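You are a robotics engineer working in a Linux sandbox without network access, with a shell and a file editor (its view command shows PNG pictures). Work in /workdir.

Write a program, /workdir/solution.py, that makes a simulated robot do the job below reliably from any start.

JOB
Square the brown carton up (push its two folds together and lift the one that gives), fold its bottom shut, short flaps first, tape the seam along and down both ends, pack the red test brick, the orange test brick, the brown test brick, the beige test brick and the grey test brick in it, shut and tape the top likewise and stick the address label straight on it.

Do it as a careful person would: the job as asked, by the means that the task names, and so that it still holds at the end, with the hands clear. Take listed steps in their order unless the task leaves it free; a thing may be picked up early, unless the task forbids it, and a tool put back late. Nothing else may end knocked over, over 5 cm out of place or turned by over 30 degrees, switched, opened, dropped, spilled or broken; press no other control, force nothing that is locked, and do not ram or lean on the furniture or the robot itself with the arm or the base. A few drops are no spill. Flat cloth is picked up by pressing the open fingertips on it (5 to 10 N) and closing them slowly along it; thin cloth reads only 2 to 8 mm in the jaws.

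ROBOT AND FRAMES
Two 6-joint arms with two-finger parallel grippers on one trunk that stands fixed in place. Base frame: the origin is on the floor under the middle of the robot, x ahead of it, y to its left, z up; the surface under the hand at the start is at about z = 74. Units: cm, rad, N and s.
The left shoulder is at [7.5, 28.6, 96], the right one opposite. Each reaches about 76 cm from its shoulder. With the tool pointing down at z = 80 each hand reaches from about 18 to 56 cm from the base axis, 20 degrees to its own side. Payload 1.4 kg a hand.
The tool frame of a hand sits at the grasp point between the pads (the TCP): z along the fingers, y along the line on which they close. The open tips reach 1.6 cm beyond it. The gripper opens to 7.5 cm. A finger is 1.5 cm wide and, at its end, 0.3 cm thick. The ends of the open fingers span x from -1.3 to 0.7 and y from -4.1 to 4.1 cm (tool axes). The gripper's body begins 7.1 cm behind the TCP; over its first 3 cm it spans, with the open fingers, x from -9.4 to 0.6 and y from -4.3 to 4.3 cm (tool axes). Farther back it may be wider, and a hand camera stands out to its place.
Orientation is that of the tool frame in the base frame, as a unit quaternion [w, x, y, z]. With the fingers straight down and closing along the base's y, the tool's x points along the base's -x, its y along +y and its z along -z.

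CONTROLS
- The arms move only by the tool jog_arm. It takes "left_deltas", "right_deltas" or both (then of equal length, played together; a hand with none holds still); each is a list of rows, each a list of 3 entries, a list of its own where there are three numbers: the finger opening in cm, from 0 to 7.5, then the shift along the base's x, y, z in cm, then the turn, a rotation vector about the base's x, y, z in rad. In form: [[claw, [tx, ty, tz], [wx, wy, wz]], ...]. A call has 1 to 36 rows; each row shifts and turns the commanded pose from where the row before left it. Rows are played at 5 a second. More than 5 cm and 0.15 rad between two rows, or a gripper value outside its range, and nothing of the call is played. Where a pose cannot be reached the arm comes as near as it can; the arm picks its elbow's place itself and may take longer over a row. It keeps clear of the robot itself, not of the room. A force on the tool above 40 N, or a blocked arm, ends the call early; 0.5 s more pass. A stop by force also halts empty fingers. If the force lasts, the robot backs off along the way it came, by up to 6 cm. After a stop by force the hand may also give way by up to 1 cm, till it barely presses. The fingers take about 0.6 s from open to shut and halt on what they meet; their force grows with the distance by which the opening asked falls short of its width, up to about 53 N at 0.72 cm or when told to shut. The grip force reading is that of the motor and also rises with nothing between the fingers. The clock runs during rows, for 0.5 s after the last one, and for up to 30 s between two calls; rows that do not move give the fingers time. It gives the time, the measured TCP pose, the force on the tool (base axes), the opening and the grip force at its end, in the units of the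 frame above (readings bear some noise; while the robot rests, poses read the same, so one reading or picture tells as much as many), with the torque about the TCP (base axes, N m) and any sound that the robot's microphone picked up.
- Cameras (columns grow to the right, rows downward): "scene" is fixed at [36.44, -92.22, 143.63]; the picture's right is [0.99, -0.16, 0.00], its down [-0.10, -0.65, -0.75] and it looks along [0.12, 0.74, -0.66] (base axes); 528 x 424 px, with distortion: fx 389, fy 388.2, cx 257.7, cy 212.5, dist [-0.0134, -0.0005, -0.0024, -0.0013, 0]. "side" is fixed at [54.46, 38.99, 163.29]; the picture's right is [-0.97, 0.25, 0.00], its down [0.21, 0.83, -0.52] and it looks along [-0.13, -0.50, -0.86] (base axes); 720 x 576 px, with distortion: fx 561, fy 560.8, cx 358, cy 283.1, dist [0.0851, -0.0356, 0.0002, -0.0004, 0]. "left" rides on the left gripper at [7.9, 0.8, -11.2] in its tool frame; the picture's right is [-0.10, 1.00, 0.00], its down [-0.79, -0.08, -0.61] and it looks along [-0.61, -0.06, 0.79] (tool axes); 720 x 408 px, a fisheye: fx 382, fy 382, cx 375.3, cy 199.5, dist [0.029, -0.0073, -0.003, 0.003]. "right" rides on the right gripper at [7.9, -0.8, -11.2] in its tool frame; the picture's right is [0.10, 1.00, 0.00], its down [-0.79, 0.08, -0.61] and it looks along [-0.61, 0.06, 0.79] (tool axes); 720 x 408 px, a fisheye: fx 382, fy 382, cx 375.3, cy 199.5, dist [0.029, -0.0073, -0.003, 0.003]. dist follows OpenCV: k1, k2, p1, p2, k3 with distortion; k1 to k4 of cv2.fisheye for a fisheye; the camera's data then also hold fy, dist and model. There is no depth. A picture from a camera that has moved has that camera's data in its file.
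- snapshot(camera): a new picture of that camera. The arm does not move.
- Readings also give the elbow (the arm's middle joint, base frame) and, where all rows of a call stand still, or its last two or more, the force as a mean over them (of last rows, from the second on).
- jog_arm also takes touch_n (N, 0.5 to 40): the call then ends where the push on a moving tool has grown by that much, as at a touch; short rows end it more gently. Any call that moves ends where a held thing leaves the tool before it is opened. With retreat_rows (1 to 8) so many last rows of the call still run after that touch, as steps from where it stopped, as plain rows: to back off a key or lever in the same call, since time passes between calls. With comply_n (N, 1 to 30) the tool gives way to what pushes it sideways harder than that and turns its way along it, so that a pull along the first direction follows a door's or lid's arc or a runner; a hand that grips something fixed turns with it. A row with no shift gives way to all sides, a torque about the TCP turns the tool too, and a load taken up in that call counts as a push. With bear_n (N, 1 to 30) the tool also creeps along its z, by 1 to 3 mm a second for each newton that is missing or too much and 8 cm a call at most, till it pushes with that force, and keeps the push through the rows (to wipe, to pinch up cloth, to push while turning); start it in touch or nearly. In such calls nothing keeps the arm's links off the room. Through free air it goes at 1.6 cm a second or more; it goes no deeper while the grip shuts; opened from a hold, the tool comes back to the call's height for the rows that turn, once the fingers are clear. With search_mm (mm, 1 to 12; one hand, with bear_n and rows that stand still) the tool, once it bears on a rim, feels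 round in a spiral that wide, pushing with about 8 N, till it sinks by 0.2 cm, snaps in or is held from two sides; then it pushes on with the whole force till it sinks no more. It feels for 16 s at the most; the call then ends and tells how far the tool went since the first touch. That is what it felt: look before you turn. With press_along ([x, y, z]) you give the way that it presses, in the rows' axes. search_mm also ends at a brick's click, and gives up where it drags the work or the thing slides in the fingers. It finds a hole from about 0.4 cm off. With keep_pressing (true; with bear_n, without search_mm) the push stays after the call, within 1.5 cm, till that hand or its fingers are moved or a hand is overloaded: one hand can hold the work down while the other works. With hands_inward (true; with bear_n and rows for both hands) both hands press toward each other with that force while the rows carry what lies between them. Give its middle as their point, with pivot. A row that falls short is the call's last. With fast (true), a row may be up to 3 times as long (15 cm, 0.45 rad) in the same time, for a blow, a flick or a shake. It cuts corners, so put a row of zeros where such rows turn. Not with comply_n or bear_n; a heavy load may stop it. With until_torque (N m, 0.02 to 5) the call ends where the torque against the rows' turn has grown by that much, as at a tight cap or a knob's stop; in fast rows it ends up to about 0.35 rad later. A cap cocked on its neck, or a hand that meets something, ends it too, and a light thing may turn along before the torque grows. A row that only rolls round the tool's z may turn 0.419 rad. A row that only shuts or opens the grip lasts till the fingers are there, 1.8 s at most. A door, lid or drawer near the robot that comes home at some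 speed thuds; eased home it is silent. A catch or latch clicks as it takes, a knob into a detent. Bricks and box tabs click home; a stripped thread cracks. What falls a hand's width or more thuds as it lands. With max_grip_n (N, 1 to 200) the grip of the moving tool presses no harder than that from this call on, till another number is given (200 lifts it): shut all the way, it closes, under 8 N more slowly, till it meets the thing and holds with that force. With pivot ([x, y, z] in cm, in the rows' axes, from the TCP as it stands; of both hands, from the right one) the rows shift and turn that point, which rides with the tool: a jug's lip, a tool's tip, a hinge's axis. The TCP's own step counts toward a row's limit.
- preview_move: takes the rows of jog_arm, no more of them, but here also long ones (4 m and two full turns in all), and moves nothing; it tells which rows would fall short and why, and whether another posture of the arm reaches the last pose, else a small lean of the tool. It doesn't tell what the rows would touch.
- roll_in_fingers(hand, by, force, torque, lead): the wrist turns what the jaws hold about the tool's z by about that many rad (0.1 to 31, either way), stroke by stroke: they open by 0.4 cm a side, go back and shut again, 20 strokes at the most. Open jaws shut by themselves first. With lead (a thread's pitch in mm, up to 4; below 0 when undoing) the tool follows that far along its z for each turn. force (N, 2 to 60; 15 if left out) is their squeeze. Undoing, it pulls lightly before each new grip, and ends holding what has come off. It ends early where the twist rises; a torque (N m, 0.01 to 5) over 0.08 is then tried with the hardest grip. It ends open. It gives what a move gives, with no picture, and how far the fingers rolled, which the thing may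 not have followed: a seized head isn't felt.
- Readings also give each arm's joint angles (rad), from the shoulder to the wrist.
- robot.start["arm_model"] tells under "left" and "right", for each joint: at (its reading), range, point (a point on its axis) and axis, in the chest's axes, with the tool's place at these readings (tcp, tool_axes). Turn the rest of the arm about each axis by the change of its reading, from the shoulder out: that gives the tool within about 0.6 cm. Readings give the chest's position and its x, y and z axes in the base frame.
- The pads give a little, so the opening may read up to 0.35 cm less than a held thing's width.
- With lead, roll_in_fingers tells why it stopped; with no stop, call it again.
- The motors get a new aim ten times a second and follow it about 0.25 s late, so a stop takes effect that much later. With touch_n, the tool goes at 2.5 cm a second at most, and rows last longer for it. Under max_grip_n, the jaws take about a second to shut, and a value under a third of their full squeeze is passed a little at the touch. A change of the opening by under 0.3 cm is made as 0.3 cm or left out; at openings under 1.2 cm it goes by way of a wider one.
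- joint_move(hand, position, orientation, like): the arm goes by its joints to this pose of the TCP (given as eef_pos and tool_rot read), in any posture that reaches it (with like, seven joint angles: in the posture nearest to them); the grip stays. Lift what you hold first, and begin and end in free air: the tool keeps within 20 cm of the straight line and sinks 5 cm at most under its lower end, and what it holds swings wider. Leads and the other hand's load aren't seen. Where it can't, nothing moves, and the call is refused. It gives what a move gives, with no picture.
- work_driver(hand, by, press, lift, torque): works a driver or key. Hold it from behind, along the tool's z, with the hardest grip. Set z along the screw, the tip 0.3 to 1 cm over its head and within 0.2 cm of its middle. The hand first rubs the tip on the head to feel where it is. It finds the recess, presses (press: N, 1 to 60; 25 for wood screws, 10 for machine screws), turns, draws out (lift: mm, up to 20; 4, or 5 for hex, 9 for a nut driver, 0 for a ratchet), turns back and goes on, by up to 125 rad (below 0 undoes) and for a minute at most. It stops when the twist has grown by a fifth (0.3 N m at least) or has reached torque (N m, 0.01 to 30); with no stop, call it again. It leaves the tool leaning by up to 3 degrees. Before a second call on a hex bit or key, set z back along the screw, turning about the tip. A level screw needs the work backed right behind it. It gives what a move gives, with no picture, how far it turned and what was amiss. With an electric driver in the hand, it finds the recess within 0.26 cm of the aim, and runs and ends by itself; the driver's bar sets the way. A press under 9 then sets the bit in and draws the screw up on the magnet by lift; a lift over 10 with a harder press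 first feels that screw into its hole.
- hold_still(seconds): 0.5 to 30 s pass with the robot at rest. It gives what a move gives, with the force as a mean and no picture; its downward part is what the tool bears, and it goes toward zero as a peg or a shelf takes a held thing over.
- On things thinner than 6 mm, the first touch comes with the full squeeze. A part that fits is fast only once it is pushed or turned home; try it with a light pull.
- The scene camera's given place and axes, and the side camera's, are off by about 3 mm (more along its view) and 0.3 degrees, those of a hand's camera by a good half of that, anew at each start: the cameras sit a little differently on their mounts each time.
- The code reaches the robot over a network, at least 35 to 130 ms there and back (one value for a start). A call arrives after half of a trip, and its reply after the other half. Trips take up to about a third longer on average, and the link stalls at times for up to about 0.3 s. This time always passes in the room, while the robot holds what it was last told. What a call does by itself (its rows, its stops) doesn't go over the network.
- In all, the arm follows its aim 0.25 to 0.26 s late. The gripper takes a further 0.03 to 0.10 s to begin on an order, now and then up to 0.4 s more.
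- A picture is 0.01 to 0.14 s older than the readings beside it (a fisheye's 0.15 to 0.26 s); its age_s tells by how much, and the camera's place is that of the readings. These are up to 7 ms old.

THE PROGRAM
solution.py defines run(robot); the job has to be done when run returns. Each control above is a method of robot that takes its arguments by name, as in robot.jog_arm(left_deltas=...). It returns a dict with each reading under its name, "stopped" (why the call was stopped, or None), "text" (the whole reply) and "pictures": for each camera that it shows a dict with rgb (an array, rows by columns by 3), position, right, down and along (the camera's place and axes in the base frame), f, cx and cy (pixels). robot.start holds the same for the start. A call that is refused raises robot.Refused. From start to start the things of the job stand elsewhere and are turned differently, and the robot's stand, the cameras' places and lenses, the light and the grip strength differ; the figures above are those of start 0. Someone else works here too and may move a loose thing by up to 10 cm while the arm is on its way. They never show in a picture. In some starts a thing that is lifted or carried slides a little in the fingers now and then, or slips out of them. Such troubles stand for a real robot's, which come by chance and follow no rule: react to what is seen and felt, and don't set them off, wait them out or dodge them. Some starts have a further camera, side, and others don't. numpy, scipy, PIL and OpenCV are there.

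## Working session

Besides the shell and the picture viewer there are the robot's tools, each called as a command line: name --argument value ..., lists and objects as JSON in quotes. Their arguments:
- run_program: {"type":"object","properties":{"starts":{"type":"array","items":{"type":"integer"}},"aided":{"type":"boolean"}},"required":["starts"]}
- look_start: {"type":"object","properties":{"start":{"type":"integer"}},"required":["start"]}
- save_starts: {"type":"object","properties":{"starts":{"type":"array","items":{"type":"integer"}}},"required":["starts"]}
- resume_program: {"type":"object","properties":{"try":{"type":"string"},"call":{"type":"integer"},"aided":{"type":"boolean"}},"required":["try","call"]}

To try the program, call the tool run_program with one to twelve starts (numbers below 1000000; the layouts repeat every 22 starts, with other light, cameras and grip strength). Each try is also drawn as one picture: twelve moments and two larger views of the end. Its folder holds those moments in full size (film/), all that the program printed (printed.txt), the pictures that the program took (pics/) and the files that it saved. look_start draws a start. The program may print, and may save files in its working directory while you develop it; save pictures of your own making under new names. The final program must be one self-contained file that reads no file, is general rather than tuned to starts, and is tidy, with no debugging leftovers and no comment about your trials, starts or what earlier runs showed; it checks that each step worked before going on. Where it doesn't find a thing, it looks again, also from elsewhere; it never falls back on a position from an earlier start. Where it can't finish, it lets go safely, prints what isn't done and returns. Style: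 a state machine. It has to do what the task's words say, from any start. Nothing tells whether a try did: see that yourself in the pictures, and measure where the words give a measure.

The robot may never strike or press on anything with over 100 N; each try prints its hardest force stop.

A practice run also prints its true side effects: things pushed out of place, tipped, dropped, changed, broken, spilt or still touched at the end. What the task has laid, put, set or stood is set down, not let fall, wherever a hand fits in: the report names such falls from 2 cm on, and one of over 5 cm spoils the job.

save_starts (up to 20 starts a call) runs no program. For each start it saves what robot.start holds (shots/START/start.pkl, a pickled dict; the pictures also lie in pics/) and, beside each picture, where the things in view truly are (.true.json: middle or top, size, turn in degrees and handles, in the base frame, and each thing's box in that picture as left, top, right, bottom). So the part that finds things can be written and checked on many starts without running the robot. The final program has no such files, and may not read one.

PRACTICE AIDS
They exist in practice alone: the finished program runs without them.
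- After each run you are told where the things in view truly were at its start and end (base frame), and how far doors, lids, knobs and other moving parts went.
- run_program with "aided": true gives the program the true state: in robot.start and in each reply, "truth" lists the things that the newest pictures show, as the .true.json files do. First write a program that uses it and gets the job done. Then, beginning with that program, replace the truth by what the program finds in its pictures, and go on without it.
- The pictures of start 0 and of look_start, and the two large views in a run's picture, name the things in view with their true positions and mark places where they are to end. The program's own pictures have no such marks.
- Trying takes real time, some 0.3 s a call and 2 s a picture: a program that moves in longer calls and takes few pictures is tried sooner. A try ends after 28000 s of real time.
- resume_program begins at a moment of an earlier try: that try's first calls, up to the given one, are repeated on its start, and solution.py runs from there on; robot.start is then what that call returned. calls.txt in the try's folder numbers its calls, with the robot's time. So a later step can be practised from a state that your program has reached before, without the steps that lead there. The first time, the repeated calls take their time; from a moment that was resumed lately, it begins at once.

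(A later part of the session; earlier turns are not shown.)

```bash
cd /workdir; cat src/i_tape.py; dev/ol 075_start256 200 "== shut_flaps t10" "== stow" | cut -c1-200 | head -60
```

```text
TAIL = 5.8  # how far the roller goes down each end wall
END = LENGTH / 2 + ROLLER
VIEW_END = Pose((46, -64, 99), heading(20, 35) @ turn(Z, -20))  # from here the right hand's camera sees the right end wall


def held_gun(hand, grip, numbers):
    """The gun in the hand, shifted and turned there by six numbers."""
    return [(hand * nudge(numbers) * grip.inv() * pose, part) for pose, part in GUN]


class Taping(Folding):
    """Taping the seam from the right end wall to the left one, while the left hand holds the carton."""

    def stage_gun(self):
        """Lays the gun where the grip for taping is within reach."""
        if self.reach(WORK, self.gun.numbers) < 4:
            room = blocks_of(self.carton.parts())
            self.move_gun(next((p for p in PARKING[:2] if clearance(body_points(gun_shape(p)), room) > 9), PARKING[1]))

    def gun_at(self, along, height, slope):
        """The gun with its roller at a point over the seam; slope is the handle's, 90 when upright."""
        nose = -(turn(X, slope) @ Y)
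        return self.box * Pose((0, along, height), np.column_stack([nose, np.cross(-X, nose), -X]))

    def roller(self, along, height, slope, force=(0, 0)):
        """The command with which the roller presses there, along the seam and upward."""
        gun, arm = self.gun_at(along, height, slope), ARMS["right"]
        return arm.lean(arm.lean(gun * self.gun_grip, self.box.R @ vec(0, *force), gun.p), GUN_WEIGHT * Z, gun(BALANCE))

    def roller_place(self):
        return (self.box.inv() * self.rig.pose("right") * self.gun_grip.inv()).p

    def roll(self, *steps, speed=0.5, **left):
        """Takes the roller through places, each with its slope and force."""
        stops = self.rig.stops
        ran = self.rig.move(right=[self.roller(*step) for step in steps], speed=speed, spin=3, rest=2, **left)
        self.note("roll %s -> %s rips %d" % (np.round(steps[-1][:3], 1), self.roller_place().round(1), self.rig.heard["rip"]), roller=True)
        if not ran or self.rig.stops > stops or not self.holds_gun():
            raise Setback("the taping was stopped", "seek_carton")

    def give_way(self, side):
        """Takes the carton to have slid as far as the roller, which presses on an end wall, has got."""
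        slid = self.roller_place()[1] - side * (END - 0.5)
        self.carton.numbers[:2] += slid * self.box.R[:2, 1]
        if abs(slid) > 3.5:
            raise Setback("the carton slid away under the roller", "seek_carton")

    def sight_gun(self, *place):
        """Holds the roller in free air at a place, and finds how the gun truly sits in the hand and where the carton is."""
        rig, before = self.rig, self.box
        rig.settle(right=self.gun_at(*place) * self.gun_grip)
        gun = Thing(partial(held_gun, rig.pose("right"), self.gun_grip), np.zeros(6), (0.8, 0.7, 0.5, 2, 4, 2))
        shots = self.eyes.shoot("scene", *HANDS)
        self.eyes.fit([gun], shots, (2.0, 1.5, 1.0, 0.6, 0.4), others=self.carton.parts())
        if not self.eyes.refind(self.carton, shots, 40, gun.parts(), unfold=False) or np.greater(before.gap(self.box), (3, 8)).any():
            raise Setback("the carton was not where it had been", "seek_carton")
        self.eyes.fit([gun, self.carton], shots, (0.5, 0.3), loose=3)
        self.note("gun fit %s %d/%d" % (gun.numbers, gun.matched, gun.seen))
        if gun.sure(30):
            self.gun_grip = self.gun_grip * nudge(gun.numbers).inv()

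    def fetch_gun(self):
        if not self.gun_grip:
            self.take_gun(WORK)
        self.travel("right", self.roller(-END - 5, 2, 95))
        self.check_gun()
        self.sight_gun(-END - 5, 2, 95)

    def tape_right_end(self):
        """Presses the tape's end on the wall, against the left hand's push, and rolls up to the edge. The tape is heard
        to come off the roll; if it is not, the roller goes down again and presses harder."""
        roll, heard = self.roll, self.rig.heard
        for force in (7, 9):
            roll((-END - 2, -TAIL, 107), speed=1.5)
            roll((-END, -TAIL, 107), (-END, -TAIL, 107, (2.5, 0)), (-END, -TAIL, 107, (force, 0)),
                 left=[self.bearing((0, -push, -11)) for push in (2.5, 3.5, force - 1)], speed=0.7)
            self.give_way(-1)
            roll((-END, -TAIL + 0.4, 107, (force, 0)), (-END, -2.5, 107, (force, 0.5)), speed=0.4)
            top = -0.6 + np.clip(-2.5 - self.roller_place()[2], 0, 1.2)
            roll((-END, top, 107, (force, 0.5)), speed=0.4)
            roll((-END, top, 105, (0.5, 0)), left=self.bearing((0, -2, -11)), speed=1)
            if heard["rip"] >= 2:
                return

    def hold(self, back, height, push=0.0):
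        """The left fingertips over the far flap, beside the gun's path; back takes them towards the corner."""
        return self.at("left", heading(-128, 12) @ turn(Z, -50), (5 + back / 5, 5.5 + back, height + 0.9), (0, 0, -push))

    def tape_first_third(self):
        """Tapes so much of the top that the flaps stay shut, and moves the left hand out of the gun's way."""
        rig, roll = self.rig, self.roll
        roll((-END - 0.3, 3.2, 98), (-11.1, 3.2, 88), (-11.1, 2.6, 86), speed=0.8)
        rig.settle(right=self.gun_at(-11.1, 2.6, 86) * self.gun_grip)
        roll((-11.1, 1.37, 86), (-11.1, 1.37, 86, (0, -3)))
        if self.roller_place()[2] < 0.4:
            raise Setback("the roller missed the top", "seek_carton")
        roll((-11.1, 1.37, 86, (0, -8)), (-2, 1.37, 78, (0.5, -8)), speed=0.6)
        back = next((back for back in (0, 1.5) if ARMS["left"].margin(self.hold(back, 0)) > 15), 3)
        rig.move(left=[self.at_corner(0, 0), self.at_corner(1.5, 1.5), self.at_corner(2, 6)], claws={"left": CORNER + 0.8}, speed=1.5, rest=0)
        rig.move(left=[self.hold(5, 5), self.hold(back, 2.5)], claws={"left": 0}, speed=1.5, rest=2)
        rig.settle(left=self.hold(back, 2.5))
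        rig.move(left=self.hold(back, 0, 3), speed=0.8, rest=2)
        self.bear_down(self.hold(back, 0), 0, 0, -20)

    def tape_top(self):
        """Lifts the roller, sets it on the seam afresh and rolls on to the left edge."""
        self.roll((-2, 1.37, 78), (-2.5, 2.8, 78), speed=1)
        self.sight_gun(-2.5, 2.8, 78)
        self.roll((-3.5, 2.6, 78), (-3.5, 1.37, 78), (-3.5, 1.37, 78, (0, -8)), speed=0.8)
        self.roll((4, 1.37, 60, (0.5, -8)), (9, 1.37, 48, (0.4, -7)), (11.4, 1.37, 42, (0.3, -6)), speed=0.6)

    def tape_left_end(self):
        """Rolls down the left wall. Only the weight of the left hand holds the carton, so the push starts light."""
        roll, heard = self.roll, self.rig.heard
        roll((11.4, 1.8, 42), (END + 1.2, 1.6, 40), speed=0.8)
        self.sight_gun(END + 1.2, 1.6, 40)
        before = heard["rip"]
        for force in (5.5, 7):
            roll((END + 0.7, -0.7, 40), speed=1)
            roll((END, -0.7, 40), (END, -0.7, 40, (-2.5, 0)), (END, -0.9, 40, (-force, -0.3)), left=[self.bearing((0, push, -20)) for push in (0, 2, 5)])
            self.give_way(1)
            roll((END, -TAIL, 40, (-force, -0.3)), speed=0.4)
            self.give_way(1)
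            if heard["rip"] >= before + 2:
                return
            roll((END + 0.7, -TAIL, 40), left=self.bearing((0, 0, -20)), speed=1)

    def cut_tape(self):
        """Tilts the blade into the tape, lets the carton go and draws the gun away."""
        rig, roll = self.rig, self.roll
        for slope in (50, 58):
            if not rig.heard["snap"]:
                roll((END, -TAIL, slope, (-3, 0)), speed=1)
        roll((END + 0.7, -TAIL, 45), left=self.bearing((0, 0, -6)), speed=1)
        rig.move(left=[self.rest, self.rest.shifted(3 * Z)], speed=1)
        rig.move(left=[self.hold(6, 6), self.at("left", heading(-110, 20), (14, 26, 12)), Pose((44, 22, 100), heading(-70, 25))])
        self.holding = False
        roll((END + 1.5, -TAIL, 62), (END + 6, -TAIL + 1, 70), speed=0.8)
        roll((END + 6, 9, 65), speed=1.5)

    def draw_gun_back(self):
        """Takes the roller off the carton, so that it does not shove it once the left hand lets go."""
        (_, along, height), gun = self.roller_place(), self.rig.pose("right") * self.gun_grip.inv()
        out = self.box.R @ (4 * Z if height > 0.3 else 4 * np.sign(along) * Y)
        self.rig.move(right=[self.with_gun(gun), self.with_gun(gun.shifted(out))], speed=1.5)

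    def tape(self):
        if not self.holding:
            return "shut_flaps"
        self.fetch_gun()
        self.rig.heard.clear()
        try:
            self.tape_right_end()
            self.tape_first_third()
            self.tape_top()
            self.tape_left_end()
            self.cut_tape()
        except Setback:
            self.draw_gun_back()
            raise
        self.note("rips %s" % self.rig.heard)

    def stow_gun(self):
        """Lays the gun down again where it was taken from."""
        if self.gun_grip:
            self.lay_gun(self.gun.numbers)

    def tape_seen(self, shots, along, height, normal):
        """How much more orange the seam's line is at a place than the card on both sides of it, in the best picture of it."""
        points = self.box(np.array([[(v, along, height) for v in row] for row in ((-1.2, -0.4, 0.4, 1.2), (-6, -4.5, 4.5, 6))]))
        steps = []
        for shot in shots:
            pixels = shot.project(points)
            if unit(shot.pose.p - points[0, 1]) @ self.box.R @ normal > 0.2 and shot.sample(shot.free, pixels).min() > 0.99:
                warmth = shot.sample(shot.features, pixels)[..., 1:].sum(-1)
                steps.append(np.median(warmth[0]) - np.median(warmth[1]))
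        return max(steps, default=np.inf)

    def check_tape(self):
        """Looks whether the tape runs along the whole seam and down both ends."""
        self.carton.numbers[4:] = 90
        self.travel("right", VIEW_END, OPEN)
        self.rig.wait(0.5)
        shots = self.eyes.shoot("right")
        shots += self.inspect()
        self.eyes.fit([self.carton], shots)
        ends = [self.tape_seen(shots, side * LENGTH / 2, height, side * Y) for side in (-1, 1) for height in (-1.3, -2.3, -3.3)]
        top = [self.tape_seen(shots, along, BOARD / 2, Z) for along in np.linspace(-10.5, 10.5, 11)]
        self.note("tape seen %s %s" % (np.round(ends, 2), np.round(top, 2)))
        if min(ends + top) < 0.1 and self.tries < 2:
            raise Setback("the tape has not taken everywhere", "shut_flaps")
        self.seams += 1
        return "fetch_label" if self.upright else "lay_over"
```

```bash
cd /workdir; for r in runs/0[4-7]*; do dev/ol $(basename $r) 400 2>/dev/null | grep "held thing left" | sed -E "s/^/$(basename $r) /; s/stopped in row//; s/the commanded pose.*//" | cut -c1-150; done | grep -E "(r p\[[^]]*\] F\[[^]]*\] w(0\.[0-9]+|1\.|2\.[0-9]+|3\.|4\.)[^|]*right hand)|(l p\[[^]]*\] F\[[^]]*\] w(0\.|1\.|2\.|3\.|4\.)[^|]*left hand)" | tail -40
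```

```text
051_start4 #35 t56 jog l p[36.  24.  88.8] F[-0.  0.  0.] w0.00  7 (left hand): the held thing left the tool; 
063_start126 #132 t316 jog l p[ 45.5  -6.9 106.2] F[0. 1. 0.] w0.00  13 (left hand): the held thing left the tool; 
063_start132 #138 t336 jog l p[ 45.2  -6.4 103. ] F[-0.  0. -0.] w0.00  14 (left hand): the held thing left the tool; 
074_start225 #498 t1178 jog r p[48.4 -9.7 91.8] F[-10.  -4.  -3.] w0.00  5 (right hand): the held thing left the tool; 
075_start253 #265 t603 jog r p[47.1  4.8 96.5] F[-1.  0. -1.] w0.00  5 (right hand): the held thing left the tool; 
```

```bash
cd /workdir; dev/st 075_start256 075_start248 | cut -c1-1500; dev/ol 075_start256 230 "== tape t11" "== stow" | sed -E 's/\b(ktf|ftf|ltf|rtf) (89|90|91); //g' | cut -c1-230 | head -50
```

```text
--- 075_start256
survey#0;clear_gun#20;slide_carton#32;open_carton#41;square#56;stand_up#73;stage_gun#90;crease_flaps#90;short_flaps#105;long_flaps#134;shut_flaps#150;shut_flaps: carton has strayed from work place;shift_carton#157;shut_flaps#170;tape#189;stow_gun#240;check_tape#247;lay_over#257;stand_upright#270;pack#286;set_brick#293;pack#300;put_brick#308;pack#319;pack: orange brick has been moved;pack#327;pack: orange brick has been moved;pack#331;put_brick#337;pack#348;set_brick#356;pack#362;put_brick#369;pack#382;set_brick#390;pack#395;put_brick#402;pack#413;set_brick#420;pack#427;pack: right arm did not get through;pack#429;put_brick#436;pack#447;short_flaps#447;long_flaps#469;shut_flaps#493;tape#512;tape: taping was stopped;seek_carton#538;tape#557;shut_flaps#557;tape#576;stow_gun#629;check_tape#637;fetch_label#647;stick_label#660;rub_label#678;return_gun#696;END done #708;The carton is packed, taped and labelled.;== return_gun t1556 from #696 real 2919
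--- 075_start248
survey#0;clear_gun#20;slide_carton#31;slide_carton: carton did not slide to its place;slide_carton#39;open_carton#46;square#62;stand_up#78;stage_gun#96;crease_flaps#110;short_flaps#126;long_flaps#153;shut_flaps#169;shut_flaps: carton has strayed from work place;shift_carton#175;shut_flaps#188;tape#207;tape: taping was stopped;seek_carton#226;tape#241;shut_flaps#241;tape#258;tape: carton slid away under roller;seek_carton#306;tape#321;shut_flaps#321;tape#340;stow_gun#388;check_tape#395;lay_over#405;stand_upright#418;pack#435;put_brick#441;pack#453;put_brick#460;pack#471;pack: right arm did not get through;pack#476;set_brick#482;pack#488;put_brick#497;pack#508;set_brick#516;pack#523;put_brick#530;pack#541;pack: grey brick has been moved;pack#545;set_brick#552;pack#558;pack: right arm did not get through;pack#565;put_brick#573;pack#585;short_flaps#585;long_flaps#607;shut_flaps#632;shut_flaps: carton has strayed from work place;shift_carton#638;shut_flaps#651;tape#668;stow_gun#715;check_tape#723;fetch_label#733;stick_label#743;rub_label#761;return_gun#779;END done #791;The carton is packed, taped and labelled.;== return_gun t1724 from #779 real 3239
== tape t1157 from #512 real 2078
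   look [(514, 'right')] gun_shape True 57/64 [ 41.  -66.9  20.1] moved [-0.2 -0.2 -0.3]
   look [(522, 'scene'), (523, 'left'), (524, 'right')] (True,) True 160/194 [ 45.4 -25.   31.8  92.   88.8  83.3  89.7  75.8] moved [-0.   0.  -0.2]
   TRUE #524 gun fit [ 0.5  -0.36 -0.47 -0.01 -0.92  0.32] 66/94 lw 89; carton [52.8, -20.9, 79.2] yaw -58.0 tilt 90; pe gun [58.5, -46.9, 99.7] yaw 115.0 tilt 91
   #525 roll [-15.6  -5.8 107. ] -> [ -0.2 -15.5  -5.9] rips 0 true [  0.1 -15.9  -6.1] h 106 axis [0.   0.02] F [-1.  3. -2.] box [-0.3 -0.3] 0 left [-0.3 11.  -1.9]
#526 t1191 jog l p[ 39.1 -16.6  84.4] F[1. 3. 2.] w5.51 | r p[ 58.2 -44.7  95.4] F[-0. -1. -1.] w2.18 heard: rip // stopped in row 13 (left hand): the held thing left the tool; the commanded pose is now the measured one
#527 t1194 jog l p[ 39.1 -16.6  84.4] F[-9. 13. 14.] w5.51 | r p[ 58.6 -44.2  96.6] F[ 12. -13.  -5.] w2.18 heard: rip, snap, rip // stopped in row 6 (left hand): the held thing left the tool; the commanded pose is now the measure
#528 t1195 jog l p[ 39.1 -16.6  84.4] F[-1.  2.  2.] w5.51 | r p[ 58.6 -44.4  96.2] F[ 0. -0. -2.] w2.18 heard: snap, rip, snap, rip // stopped in row 4 (left hand): the held thing left the tool; the commanded pose is now the meas
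#529 t1197 jog l p[ 39.1 -16.6  84.4] F[0. 2. 1.] w5.51 | r p[ 58.4 -44.4  95.8] F[-0. -0. -2.] w2.18 heard: snap, rip // stopped in row 3 (left hand): the held thing left the tool; the commanded pose is now the measured one
#530 t1198 jog l p[ 39.1 -16.6  84.4] F[-1.  2.  2.] w5.51 | r p[ 58.7 -44.6  96.2] F[-0. -0. -0.] w2.18 heard: snap, rip // stopped in row 3 (left hand): the held thing left the tool; the commanded pose is now the measured one
#531 t1200 jog l p[ 39.1 -16.7  84.4] F[-1.  3.  2.] w5.51 | r p[ 58.4 -44.4  95.6] F[-0. -0. -2.] w2.18 heard: snap, rip // stopped in row 3 (left hand): the held thing left the tool; the commanded pose is now the measured one
#532 t1201 jog l p[ 39.1 -16.7  84.6] F[2. 0. 0.] w5.51 | r p[ 58.4 -44.5  94.9] F[ 4. -4. -3.] w2.18 heard: rip // stopped in row 3 (left hand): the held thing left the tool; the commanded pose is now the measured one
#533 t1203 jog l p[ 39.1 -16.7  84.4] F[0. 3. 2.] w5.51 | r p[ 58.6 -44.1  97.5] F[-0. -1. -1.] w2.18 heard: rip, snap, rip // stopped in row 4 (left hand): the held thing left the tool; the commanded pose is now the measured one
#534 t1205 jog l p[ 39.1 -16.7  84.4] F[-0.  4.  2.] w5.51 | r p[ 58.5 -44.1  96.7] F[ 0. -1. -1.] w2.18 stopped in row 4 (left hand): the held thing left the tool; the commanded pose is now the measured one
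#535 t1207 jog l p[ 39.1 -16.7  84.4] F[0. 3. 1.] w5.51 | r p[ 58.6 -44.   97.1] F[ 1. -1. -2.] w2.18 heard: snap, rip, snap, rip // stopped in row 4 (left hand): the held thing left the tool; the commanded pose is now the measure
#536 t1208 jog l p[ 39.1 -16.7  84.4] F[0. 2. 2.] w5.51 | r p[ 58.7 -44.1  97.2] F[-2.  1. -2.] w2.18 heard: snap, rip, snap, rip // stopped in row 4 (left hand): the held thing left the tool; the commanded pose is now the measure
#537 t1210 jog l p[ 39.1 -16.7  84.4] F[-1.  2.  2.] w5.51 | r p[ 58.6 -44.   97.2] F[ 0. -0. -1.] w2.18 heard: snap, rip, snap, rip // stopped in row 4 (left hand): the held thing left the tool; the commanded pose is now the meas
   #537 roll [-13.6  -5.8 107. ] -> [  0.9 -14.5  -5.4] rips 17 true [  1.2 -15.1  -5.6] h 103 axis [ 0.01 -0.03] F [ 0. -0. -1.] box [-0.2 -0.5] 0 left [-0.4 10.8 -1.3]
tape: the taping was stopped
== seek_carton t1212 from #538 real 2227
#539 t1214 jog l p[ 39.1 -16.8  84.5] F[-1. -1.  0.] w5.51 stopped in row 2 (left hand): the held thing left the tool; the commanded pose is now the measured one
#540 t1216 jog l p[ 39.1 -16.8  84.5] F[-1.  0.  2.] w5.51 | r p[ 60.5 -47.4  96.3] F[ 0.  1. -2.] w2.18 stopped in row 2 (left hand): the held thing left the tool; the commanded pose is now the measured one
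#542 t1219 jog l p[ 38.3 -15.6  88. ] F[ 0. -1. -1.] w5.48 stopped in row 4 (left hand): the held thing left the tool; the commanded pose is now the measured one
#544 t1225 jog r p[ 52.  -63.   92.7] F[-9. 11. -5.] w2.18 heard: snap
   look [(551, 'right')] gun_shape True 55/60 [ 41.  -67.5  20.6] moved [ 0.1 -0.6  0.4]
   look [(555, 'scene'), (556, 'left'), (557, 'right')] (True,) True 329/390 [ 45.5 -25.2  31.9  91.9  68.   86.1  84.3  84.1] moved [ 0.  -0.1  0.1]
== tape t1252 from #557 real 2291
== shut_flaps t1252 from #557 real 2291
   look [(562, 'scene'), (563, 'left'), (564, 'right')] (True,) True 239/261 [ 45.5 -25.3  32.5  90.9  53.4  85.   52.4  72.6] moved [-0.  -0.1  0.6]
   TRUE #565 astride [-0.8 -7.9 -0.1] lw 89; carton [52.9, -21.0, 79.2] yaw -58.0 tilt 90
   look [(568, 'scene'), (569, 'left')] (True,) True 105/133 [ 45.5 -25.3  32.5  90.6  90.1  82.7  86.7  80.2] moved [-0.1 -0.  -0. ]
   TRUE #570 corner [0.1 0.1 0.1] lw 89; carton [52.9, -21.0, 79.2] yaw -58.0 tilt 90
   look [(574, 'scene'), (575, 'left'), (576, 'right')] (True,) True 286/309 [ 45.5 -25.2  31.9  91.7  89.5  84.   89.8  84.8] moved [ 0.   0.1 -0.5]
   TRUE #576 held [-0.5 10.6 -1.9] lw 89; carton [52.9, -21.0, 79.2] yaw -58.0 tilt 90
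== tape t1291 from #576 real 2359
   look [(580, 'right')] gun_shape True 58/63 [ 41.2 -67.3  20.9] moved [0.2 0.2 0.3]
#583 t1309 jog r p[ 34.4 -73.9  78. ] F[-1.  3. -2.] w2.18 stopped in row 5 (left hand): the held thing left the tool; the commanded pose is now the measured one
#584 t1311 jog l p[ 39.4 -17.2  84.6] F[-1.  0.  1.] w5.51 | r p[ 34.1 -74.1  78.8] F[-0.  2. -3.] w2.18 stopped in row 5 (left hand): the held thing left the tool; the commanded pose is now the measured one
   look [(589, 'scene'), (590, 'left'), (591, 'right')] (True,) True 160/192 [ 45.7 -25.8  32.2  91.9  89.2  83.7  89.8  76.3] moved [ 0.3 -0.6  0.3]
   TRUE #591 gun fit [-0.38 -0.11  0.51 -0.65 -3.32  0.45] 83/111 lw 89; carton [53.2, -21.6, 79.2] yaw -57.0 tilt 90; pe gun [59.6, -46.3, 100.1] yaw 93.0 tilt 93
   #592 roll [-15.6  -5.8 107. ] -> [ -0.3 -15.   -5.6] rips 0 true [ -0.3 -15.5  -5.8] h 107 axis [0.02 0.01] F [-2.  6. -4.] box [-0.1 -0.4] 1 left [-0.2 11.3 -2.1]
#593 t1331 jog l p[ 39.4 -17.2  83.8] F[-6.  7. 10.] w5.48 | r p[ 57.1 -44.9  95.9] F[-0. -3. -3.] w2.18 heard: rip
   #593 roll [-13.6  -5.8 107. ] -> [ -0.4 -12.5  -5.8] rips 1 true [ -0.7 -14.2  -6.2] h 105 axis [-0.01  0.01] F [-2. -3. -3.] box [-0.1 -0.4] 1 left [-0.1 11.1 -1.9]
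#594 t1334 jog r p[ 57.  -44.4  99.1] F[ 3. -4. -9.] w2.18 heard: snap, rip
   #594 roll [-13.6  -2.5 107. ] -> [ -0.1 -12.9  -2.8] rips 2 true [ -0.3 -14.1  -3.3] h 104 axis [-0.02 -0.  ] F [ 1. -5. -9.] box [-0.1 -1. ] 1 left [-0.1 11.1 -1.9]
#595 t1336 jog r p[ 57.  -44.4 101.6] F[  8. -10.  -5.] w2.18 heard: rip
   #595 roll [-13.6  -0.3 107. ] -> [ -0.1 -13.   -0.2] rips 3 true [ -0.3 -14.1  -0.7] h 104 axis [-0.02 -0.  ] F [  1. -12.  -5.] box [-0.1 -1. ] 1 left [-0.1 11.1 -1.8]
#596 t1339 jog l p[ 39.3 -17.   83.8] F[ 1. -1.  8.] w5.51 | r p[ 56.7 -44.7 102.4] F[ 4. -4. -3.] w2.18 heard: rip
   #596 roll [-13.6  -0.3 105. ] -> [ -0.2 -13.7   0.2] rips 4 true [ -0.4 -14.   -0.1] h 103 axis [ 0.02 -0.  ] F [ 1. -5. -3.] box [-0.1 -1. ] 1 left [-0.1 11.2 -2. ]
   #597 roll [-11.1   2.6  86. ] -> [  0.1 -11.2   3.1] rips 4 true [ -0.2 -11.5   2.9] h 84 axis [0.02 0.01] F [ 3. -7. -2.] box [-0.1 -1. ] 1 left [-0.1 11.2 -1.8]
```

```bash
cd /workdir; dev/ol 075_start248 260 "== tape t4" "== lay_over" | sed -E 's/\b(ktf|ftf|ltf|rtf) (89|90|91); //g' | cut -c1-230 | head -120
```

```text
== tape t456 from #207 real 849
   look [(209, 'right')] gun_shape True 55/60 [ 42.8 -60.6  30. ] moved [-0.   0.1  0.2]
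   look [(217, 'scene'), (218, 'left'), (219, 'right')] (False,) True 176/190 [ 43.2 -26.3  32.6  88.   90.3  90.   90.2  85.8] moved [0.1 0.2 0.3]
   TRUE #219 gun fit [ 0.25  0.08 -0.15  0.49 -1.14 -0.71] 54/114 lbf 93; lw 88; rbf 93; carton [36.6, -30.1, 87.6] yaw -57.0 tilt 90; pe gun [56.8, -46.6, 108.0] yaw 107.0 tilt 92
   #220 roll [-15.6  -5.8 107. ] -> [ -0.3 -15.7  -6.3] rips 0 true [  0.1 -15.7  -6.5] h 108 axis [ 0.01 -0.01] F [-0.  2. -3.] box [1.1 0.5] 0 left [-1.1 10.2 -1.5]
   #221 roll [-13.6  -5.8 107. ] -> [ -0.7 -13.4  -6.4] rips 0 true [ -0.5 -14.5  -6.7] h 106 axis [-0.   -0.01] F [-2. -0. -6.] box [1.1 0.5] 0 left [-1.2 10.1 -1.3]
#222 t494 jog r p[ 56.7 -44.1 106.9] F[ 1. -3. -8.] w2.18 heard: rip
   #222 roll [-13.6  -2.5 107. ] -> [ -0.6 -13.1  -3.6] rips 1 true [ -0.5 -14.5  -4. ] h 107 axis [-0.01 -0.01] F [-1. -3. -8.] box [1.1 0.9] 0 left [-1.2 10.1 -1.3]
#223 t496 jog r p[ 56.6 -44.  110.4] F[-5.  2. -9.] w2.18 heard: rip
   #223 roll [-13.6   0.5 107. ] -> [ -0.6 -13.1  -0.2] rips 2 true [ -0.4 -14.4  -0.6] h 106 axis [-0.01 -0.01] F [-3.  4. -9.] box [1.1 0.9] 0 left [-1.2 10.1 -1.3]
#224 t499 jog l p[ 38.9 -15.5  91.1] F[ 1. -0.  9.] w5.49 | r p[ 56.3 -44.6 109.9] F[ 4. -4. -2.] w2.18 heard: rip // stopped in row 10 (left hand): the arm was blocked; the commanded pose is now the measured one
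   #224 roll [-13.6   0.5 105. ] -> [ -1.  -14.3  -1.1] rips 3 true [ -0.8 -14.3  -1.3] h 105 axis [0.04 0.  ] F [ 1. -6. -2.] box [1.1 0.3] 0 left [-1.3 10.3 -0.7]
#225 t500 jog r p[ 56.3 -45.1 108.7] F[ 0.  0. -2.] w2.18 stopped in row 1 (left hand): the held thing left the tool; the commanded pose is now the measured one
tape: the taping was stopped
== seek_carton t502 from #226 real 950
   look [(235, 'right')] gun_shape True 52/59 [ 43.3 -60.7  30. ] moved [ 0.4 -0.1 -0. ]
   look [(239, 'scene'), (240, 'left'), (241, 'right')] (False,) True 363/394 [ 43.4 -27.   33.2  89.   91.4  85.5  89.4  84.7] moved [ 0.  -0.4  0.7]
== tape t534 from #241 real 1004
== shut_flaps t534 from #241 real 1004
   look [(245, 'scene'), (246, 'left'), (247, 'right')] (False,) True 223/263 [ 43.3 -26.9  33.   88.2  92.3  77.5  88.8  84.7] moved [-0.1  0.1 -0.3]
   TRUE #248 astride [-0.5 -7.6 -0.4] lbf 92; lw 88; rbf 93; carton [36.7, -30.6, 87.6] yaw -57.0 tilt 90
   look [(250, 'scene'), (251, 'left')] (False,) True 151/171 [ 43.3 -27.   32.7  87.9  87.9  90.   84.4  90. ] moved [ 0.  -0.1 -0.3]
   TRUE #252 corner [0.2 0.3 0.6] lbf 92; lw 88; rbf 93; carton [36.7, -30.7, 87.6] yaw -57.0 tilt 90
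   look [(256, 'scene'), (257, 'left'), (258, 'right')] (False,) True 268/307 [ 43.3 -27.3  32.9  88.9  90.3  85.5  91.3  85.4] moved [-0.1 -0.3  0.2]
   TRUE #258 held [ 0.3 11.  -1.4] lbf 92; lw 88; rbf 93; carton [36.7, -30.7, 87.6] yaw -57.0 tilt 90
== tape t570 from #258 real 1066
   look [(262, 'right')] gun_shape True 55/61 [ 43.4 -60.6  30.2] moved [0.2 0.1 0.2]
   look [(270, 'scene'), (271, 'left'), (272, 'right')] (False,) True 166/194 [ 43.3 -26.9  32.9  87.8  89.7  80.2  90.6  85.6] moved [ 0.   0.4 -0. ]
   TRUE #272 gun fit [-0.53  0.25 -0.29  0.34 -0.41 -0.16] 54/110 lbf 92; lw 88; rbf 93; carton [36.7, -30.7, 87.6] yaw -57.0 tilt 90; pe gun [57.4, -47.5, 108.4] yaw 115.0 tilt 91
   #273 roll [-15.6  -5.8 107. ] -> [ -0.2 -16.   -6.4] rips 0 true [  0.1 -16.2  -5.7] h 108 axis [ 0.01 -0.01] F [ 1. -5. -0.] box [1.1 0.5] 0 left [-1.1 10.2 -1.5]
   #274 roll [-13.6  -5.8 107. ] -> [ -0.8 -13.3  -6.7] rips 0 true [ -0.6 -14.4  -6.1] h 107 axis [-0.01 -0.  ] F [-2.  0. -7.] box [1.1 0.5] 0 left [-1.2 10.1 -1.3]
   #275 roll [-13.6  -2.5 107. ] -> [ -0.8 -13.1  -3.4] rips 1 true [ -0.8 -14.4  -2.7] h 108 axis [-0.02  0.  ] F [-2.  2. -8.] box [1.1 0.7] 0 left [-1.3 10.1 -1.3]
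   #276 roll [-13.6   0.3 107. ] -> [ -0.5 -12.7  -0.1] rips 2 true [ -0.5 -13.9   0.5] h 108 axis [-0.03 -0.01] F [-2.  3. -7.] box [1.1 0.6] 0 left [-1.2 10.2 -1.3]
   #277 roll [-13.6   0.3 105. ] -> [ -0.1 -12.5   0.6] rips 2 true [  0.  -12.8   1.3] h 108 axis [-0.01 -0.02] F [ 2. -5. -1.] box [1.1 0.6] 0 left [-1.1 10.2 -1.3]
   #278 roll [-11.1   2.6  86. ] -> [  0.  -11.6   2.2] rips 2 true [ -0.3 -11.9   3. ] h 86 axis [ 0.01 -0.02] F [ 2. -6. -1.] box [1.1 0.6] 0 left [-1.1 10.3 -1.4]
   #280 roll [-11.1   1.4  86. ] -> [ -0.4 -10.9   0.6] rips 2 true [ -0.4 -11.    1.5] h 87 axis [-0.   -0.02] F [-2.  3. -1.] box [1.1 0.6] 0 left [-1.1 10.3 -1.4]
   #281 roll [-2.   1.4 78. ] -> [-0.6 -1.4  0.6] rips 5 true [-0.8 -1.7  1.5] h 78 axis [-0.   -0.01] F [ 1. -4.  5.] box [1.1 0.6] 0 left [-1.1 10.3 -1.4]
   #286 roll [-2.5  2.8 78. ] -> [ 0.3 -2.6  3.1] rips 5 true [-0.1 -2.7  3.8] h 77 axis [-0.   -0.04] F [-3.  4. -9.] box [1.1 0.6] 0 left [4.  4.8 1. ]
   look [(289, 'scene'), (290, 'left'), (291, 'right')] (False,) True 228/244 [ 43.2 -26.9  32.5  89.1  89.5  71.5  89.8  85.8] moved [-0.2  0.3 -0.4]
   TRUE #291 gun fit [-0.34  0.61 -0.67  0.82 -0.87 -2.51] 42/111 lbf 92; lw 88; rbf 93; carton [36.7, -30.8, 87.6] yaw -57.0 tilt 90; pe gun [45.8, -30.0, 110.8] yaw -52.0 tilt 91
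   #292 roll [-3.5  1.4 78. ] -> [-0.8 -2.8  0.6] rips 6 true [-0.9 -2.5  1.5] h 79 axis [ 0.01 -0.  ] F [-1.  1.  5.] box [1.  0.3] 0 left [4.  4.8 1. ]
   #294 roll [11.4  1.4 42. ] -> [-0.7 13.3 -0.9] rips 13 true [-1.  13.6 -0.2] h 44 axis [0.   0.01] F [ 0.  0. -1.] box [1.  0.3] 0 left [4.  4.8 0.9]
   #295 roll [14.7  1.6 40. ] -> [-0.4 15.5  1.1] rips 13 true [-0.7 15.7  1.8] h 39 axis [-0.   -0.02] F [-3. -5. -6.] box [1.  0.3] 0 left [4.  4.8 0.9]
   look [(297, 'scene'), (298, 'left'), (299, 'right')] (False,) True 186/204 [ 43.3 -27.   32.3  88.7  89.7  72.7  89.2  85.8] moved [-0.1 -0.1 -0.3]
   TRUE #299 gun fit [-0.28  0.41 -0.1  -1.76 -1.85 -0.65] 20/41 lbf 92; lw 88; rbf 93; carton [36.7, -30.8, 87.6] yaw -57.0 tilt 90; pe gun [30.6, -6.7, 107.3] yaw -55.0 tilt 91
   #300 roll [14.2 -0.7 40. ] -> [ 0.2 14.4 -0.3] rips 13 true [ 0.  14.9  0.2] h 39 axis [-0.02 -0.03] F [-1.  1. -1.] box [1.  0.4] 1 left [4.  4.8 1. ]
   #301 roll [13.6 -0.9 40. ] -> [-0.8 12.   0.3] rips 13 true [-1.1 12.6  1. ] h 36 axis [ 0.02 -0.01] F [-1.  5. -1.] box [1.  0.4] 1 left [4.  4.8 0.9]
   #302 roll [13.6 -5.8 40. ] -> [ 0.2 13.5 -5.1] rips 14 true [-0.1 13.1 -4.5] h 39 axis [ 0.   -0.03] F [-2.  6.  1.] box [1.  1.4] 1 left [4.  4.8 0.9]
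   #303 roll [14.2 -5.8 40. ] -> [ 0.3 14.7 -5.9] rips 14 true [-0.2 14.2 -5.4] h 39 axis [-0.01 -0.01] F [-3. -4. -4.] box [1. 1.] 1 left [4.  4.8 1. ]
   #304 roll [14.2 -0.7 40. ] -> [ 0.3 14.5 -0.5] rips 14 true [-0.2 14.2  0.1] h 39 axis [-0.02 -0.02] F [ 1. -0. -9.] box [1. 1.] 1 left [4.  4.8 0.9]
   #305 roll [13.6 -0.9 40. ] -> [-3.8  8.1  1.3] rips 15 true [-4.3  8.   1.9] h 31 axis [0.13 0.03] F [-0.  2. -1.] box [1. 1.] 1 left [4.1 4.9 0.9]
tape: the carton slid away under the roller
== seek_carton t681 from #306 real 1330
   look [(315, 'right')] gun_shape True 57/64 [ 43.1 -60.8  30.7] moved [-0.3 -0.2  0.5]
   look [(319, 'scene'), (320, 'left'), (321, 'right')] (False,) True 348/376 [ 43.6 -27.   32.9  88.5  90.3  85.1  86.3  84.6] moved [-2.7  4.7  0.5]
== tape t718 from #321 real 1399
== shut_flaps t718 from #321 real 1399
   look [(326, 'scene'), (327, 'left'), (328, 'right')] (False,) True 199/222 [ 43.5 -27.   32.9  88.4  90.   86.   88.3  84.7] moved [-0.1  0.1  0. ]
   TRUE #329 astride [-0.8 -7.5 -0.3] lbf 92; lw 88; rbf 93; carton [36.8, -30.8, 87.6] yaw -57.0 tilt 90
   look [(332, 'scene'), (333, 'left')] (False,) True 150/169 [ 43.4 -27.1  32.9  88.   93.3  90.   86.4  91.8] moved [-0.  -0.1  0. ]
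   TRUE #334 corner [0.1 0.2 0.7] lbf 92; lw 88; rbf 93; carton [36.8, -30.8, 87.6] yaw -57.0 tilt 90
   look [(338, 'scene'), (339, 'left'), (340, 'right')] (False,) True 272/321 [ 43.5 -27.3  33.4  88.6  88.6  85.4  88.4  85.8] moved [ 0.  -0.3  0.5]
   TRUE #340 held [ 0.  10.9 -1.4] lbf 92; lw 88; rbf 93; carton [36.9, -30.8, 87.6] yaw -57.0 tilt 90
== tape t754 from #340 real 1468
   look [(343, 'right')] gun_shape True 56/60 [ 43.3 -60.7  30.6] moved [ 0.2  0.  -0.1]
   look [(351, 'scene'), (352, 'left'), (353, 'right')] (False,) True 170/207 [ 43.5 -27.   33.3  87.6  89.4  80.6  89.8  86. ] moved [ 0.   0.3 -0.1]
   TRUE #353 gun fit [-0.31  0.26  0.17  0.16 -0.15  0.05] 59/118 lbf 92; lw 88; rbf 93; carton [36.9, -30.9, 87.6] yaw -57.0 tilt 90; pe gun [57.9, -46.8, 107.8] yaw 119.0 tilt 91
   #354 roll [-15.6  -5.8 107. ] -> [ -0.1 -15.9  -6.3] rips 0 true [  0.4 -15.8  -6. ] h 108 axis [-0.  0.] F [-0. -1. -1.] box [1.2 0.4] -0 left [-1.3 10.3 -1.4]
   #355 roll [-13.6  -5.8 107. ] -> [ -0.5 -13.5  -6.7] rips 0 true [  0.  -14.3  -6.4] h 107 axis [-0.01 -0.  ] F [-2. -5. -4.] box [1.2 0.4] -0 left [-1.4 10.2 -1.3]
   #356 roll [-13.6  -2.5 107. ] -> [ -0.4 -13.1  -3.5] rips 1 true [ -0.1 -14.3  -3.4] h 108 axis [-0.02  0.01] F [-2.  1. -8.] box [1.2 0.8] -0 left [-1.4 10.2 -1.3]
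   #357 roll [-13.6   0.4 107. ] -> [ -0.3 -13.   -0.5] rips 2 true [ -0.1 -14.5  -0.5] h 107 axis [-0.02  0.  ] F [-2.  4. -9.] box [1.2 0.8] -0 left [-1.4 10.2 -1.3]
   #358 roll [-13.6   0.4 105. ] -> [ -0.2 -13.6  -0.2] rips 3 true [ -0.1 -14.2  -0. ] h 107 axis [-0. -0.] F [  3. -12.   0.] box [1.2 0.8] -0 left [-1.4 10.3 -1.4]
   #359 roll [-11.1   2.6  86. ] -> [  0.2 -11.3   2.1] rips 3 true [ -0.1 -11.8   2.4] h 87 axis [-0.   -0.01] F [ 3. -8.  0.] box [1.2 0.8] -0 left [-1.4 10.3 -1.4]
   #361 roll [-11.1   1.4  86. ] -> [  0.  -11.2   1. ] rips 3 true [  0.  -11.5   1.5] h 86 axis [-0.   -0.01] F [-1.  2. -0.] box [1.2 0.8] -0 left [-1.4 10.3 -1.4]
   #362 roll [-2.   1.4 78. ] -> [-0.  -1.8  1.1] rips 6 true [-0.4 -2.3  1.5] h 78 axis [ 0. -0.] F [ 1. -4.  4.] box [1.2 0.8] -0 left [-1.4 10.3 -1.4]
   #368 roll [-2.5  2.8 78. ] -> [ 0.4 -2.7  3. ] rips 6 true [ 0.3 -3.   3.3] h 77 axis [-0.   -0.04] F [-3.  4. -9.] box [1.2 0.8] -0 left [3.8 4.7 1. ]
   look [(369, 'scene'), (370, 'left'), (371, 'right')] (False,) True 219/235 [ 43.4 -27.   32.8  89.1  89.   71.8  89.8  85.8] moved [-0.3  0.4 -0.4]
   TRUE #371 gun fit [-0.15  0.34 -0.29  1.34 -0.94 -0.43] 49/102 lbf 92; lw 88; rbf 93; carton [36.9, -30.9, 87.6] yaw -57.0 tilt 90; pe gun [46.4, -30.1, 110.7] yaw -48.0 tilt 92
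   #372 roll [-3.5  1.4 78. ] -> [ 0.1 -3.4  1. ] rips 7 true [ 0.1 -3.4  1.5] h 78 axis [ 0.01 -0.01] F [-2.  2.  4.] box [1.  0.4] 0 left [3.8 4.7 1. ]
   #374 roll [11.4  1.4 42. ] -> [-0.1 11.4  1.1] rips 14 true [-0.5 11.2  1.6] h 40 axis [ 0.01 -0.01] F [-0. -2.  4.] box [1.  0.4] 0 left [3.8 4.7 0.9]
   #375 roll [14.7  1.6 40. ] -> [-0.1 15.3  0.5] rips 14 true [-0.5 15.1  1. ] h 39 axis [ 0.   -0.01] F [-3. -5. -6.] box [1.  0.4] 0 left [3.8 4.7 1. ]
   look [(377, 'scene'), (378, 'left'), (379, 'right')] (False,) True 108/141 [ 43.5 -27.1  32.6  88.4  90.7  69.8  88.6  83.6] moved [-0.1 -0.  -0.3]
   TRUE #379 gun fit [-0.07  0.16 -0.7   1.57 -3.55  0.79] 23/41 lbf 92; lw 88; rbf 93; carton [36.9, -30.9, 87.6] yaw -57.0 tilt 90; pe gun [31.3, -7.4, 107.1] yaw -56.0 tilt 92
   #380 roll [14.2 -0.7 40. ] -> [ 0.3 14.4 -0.3] rips 14 true [ 0.2 14.4  0.1] h 39 axis [-0.02 -0.02] F [-2.  1.  0.] box [1.  0.4] 0 left [3.8 4.7 1. ]
   #381 roll [13.6 -0.9 40. ] -> [-0.4 12.7 -0.1] rips 15 true [-0.4 13.1  0.4] h 38 axis [ 0.01 -0.01] F [-0.  5. -1.] box [0.9 0.4] 0 left [3.9 4.8 1. ]
   #382 roll [13.6 -5.8 40. ] -> [-0.  13.2 -5.3] rips 17 true [-0.  13.1 -5. ] h 39 axis [ 0.02 -0.02] F [-1.  6.  1.] box [1.  0.7] 0 left [3.8 4.8 1. ]
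   #383 roll [13.6 -5.8 50. ] -> [ 0.  13.1 -5.2] rips 17 true [ 0.1 13.2 -5. ] h 49 axis [ 0.   -0.04] F [-0.  5. -9.] box [1.  0.5] 0 left [3.8 4.8 1. ]
   #384 roll [14.2 -5.8 45. ] -> [ 0.3 14.4 -5.6] rips 17 true [ 0.1 14.2 -5.4] h 44 axis [-0.01 -0.01] F [-2. -3. -3.] box [1.  0.5] 0 left [3.8 4.7 1.2]
   #387 roll [19.5 -4.8 70. ] -> [ 0.7 20.  -4. ] rips 17 true [ 0.5 19.9 -4. ] h 70 axis [-0.01 -0.04] F [ 0. -1. -7.] box [1.  0.5] 0 left [26.1 39.2  6.3]
   #388 roll [19.5  9.  65. ] -> [ 0.5 19.9  9.2] rips 17 true [ 0.1 20.   9.4] h 65 axis [-0.01 -0.03] F [ -2.  -3. -10.] box [1.  0.5] 0 left [26.1 39.2  6.3]
   TRUE #388 rips Counter({'rip': 17, 'snap': 1}) lbf 92; lw 88; rbf 93; carton [36.9, -31.0, 87.6] yaw -57.0 tilt 90; pe gun [32.1, -8.4, 116.8] yaw -52.0 tilt 92
== stow_gun t872 from #388 real 1717
   look [(395, 'right')] gun_shape True 54/62 [ 43.5 -60.8  30.9] moved [ 0.2 -0.   0.2]
== check_tape t890 from #395 real 1751
   look [(403, 'scene'), (404, 'left'), (405, 'right')] (False,) True 358/395 [ 43.4 -27.4  32.9  88.3  91.5  85.4  87.9  84.3] moved [-0.2 -0.2  0.3]
   TRUE #405 inspected lbf 92; lw 88; rbf 93; carton [36.9, -31.0, 87.6] yaw -57.0 tilt 90
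   TRUE #405 tape seen [0.3  0.3  0.3  0.8  0.79 0.8 ] [0.73 0.72 0.72 0.71 0.71 0.73 0.73 0.73 0.73 0.69 0.71] lbf 92; lw 88; rbf 93; carton [36.9, -31.0, 87.6] yaw -57.0 tilt 90
== lay_over t910 from #405 real 1780
```

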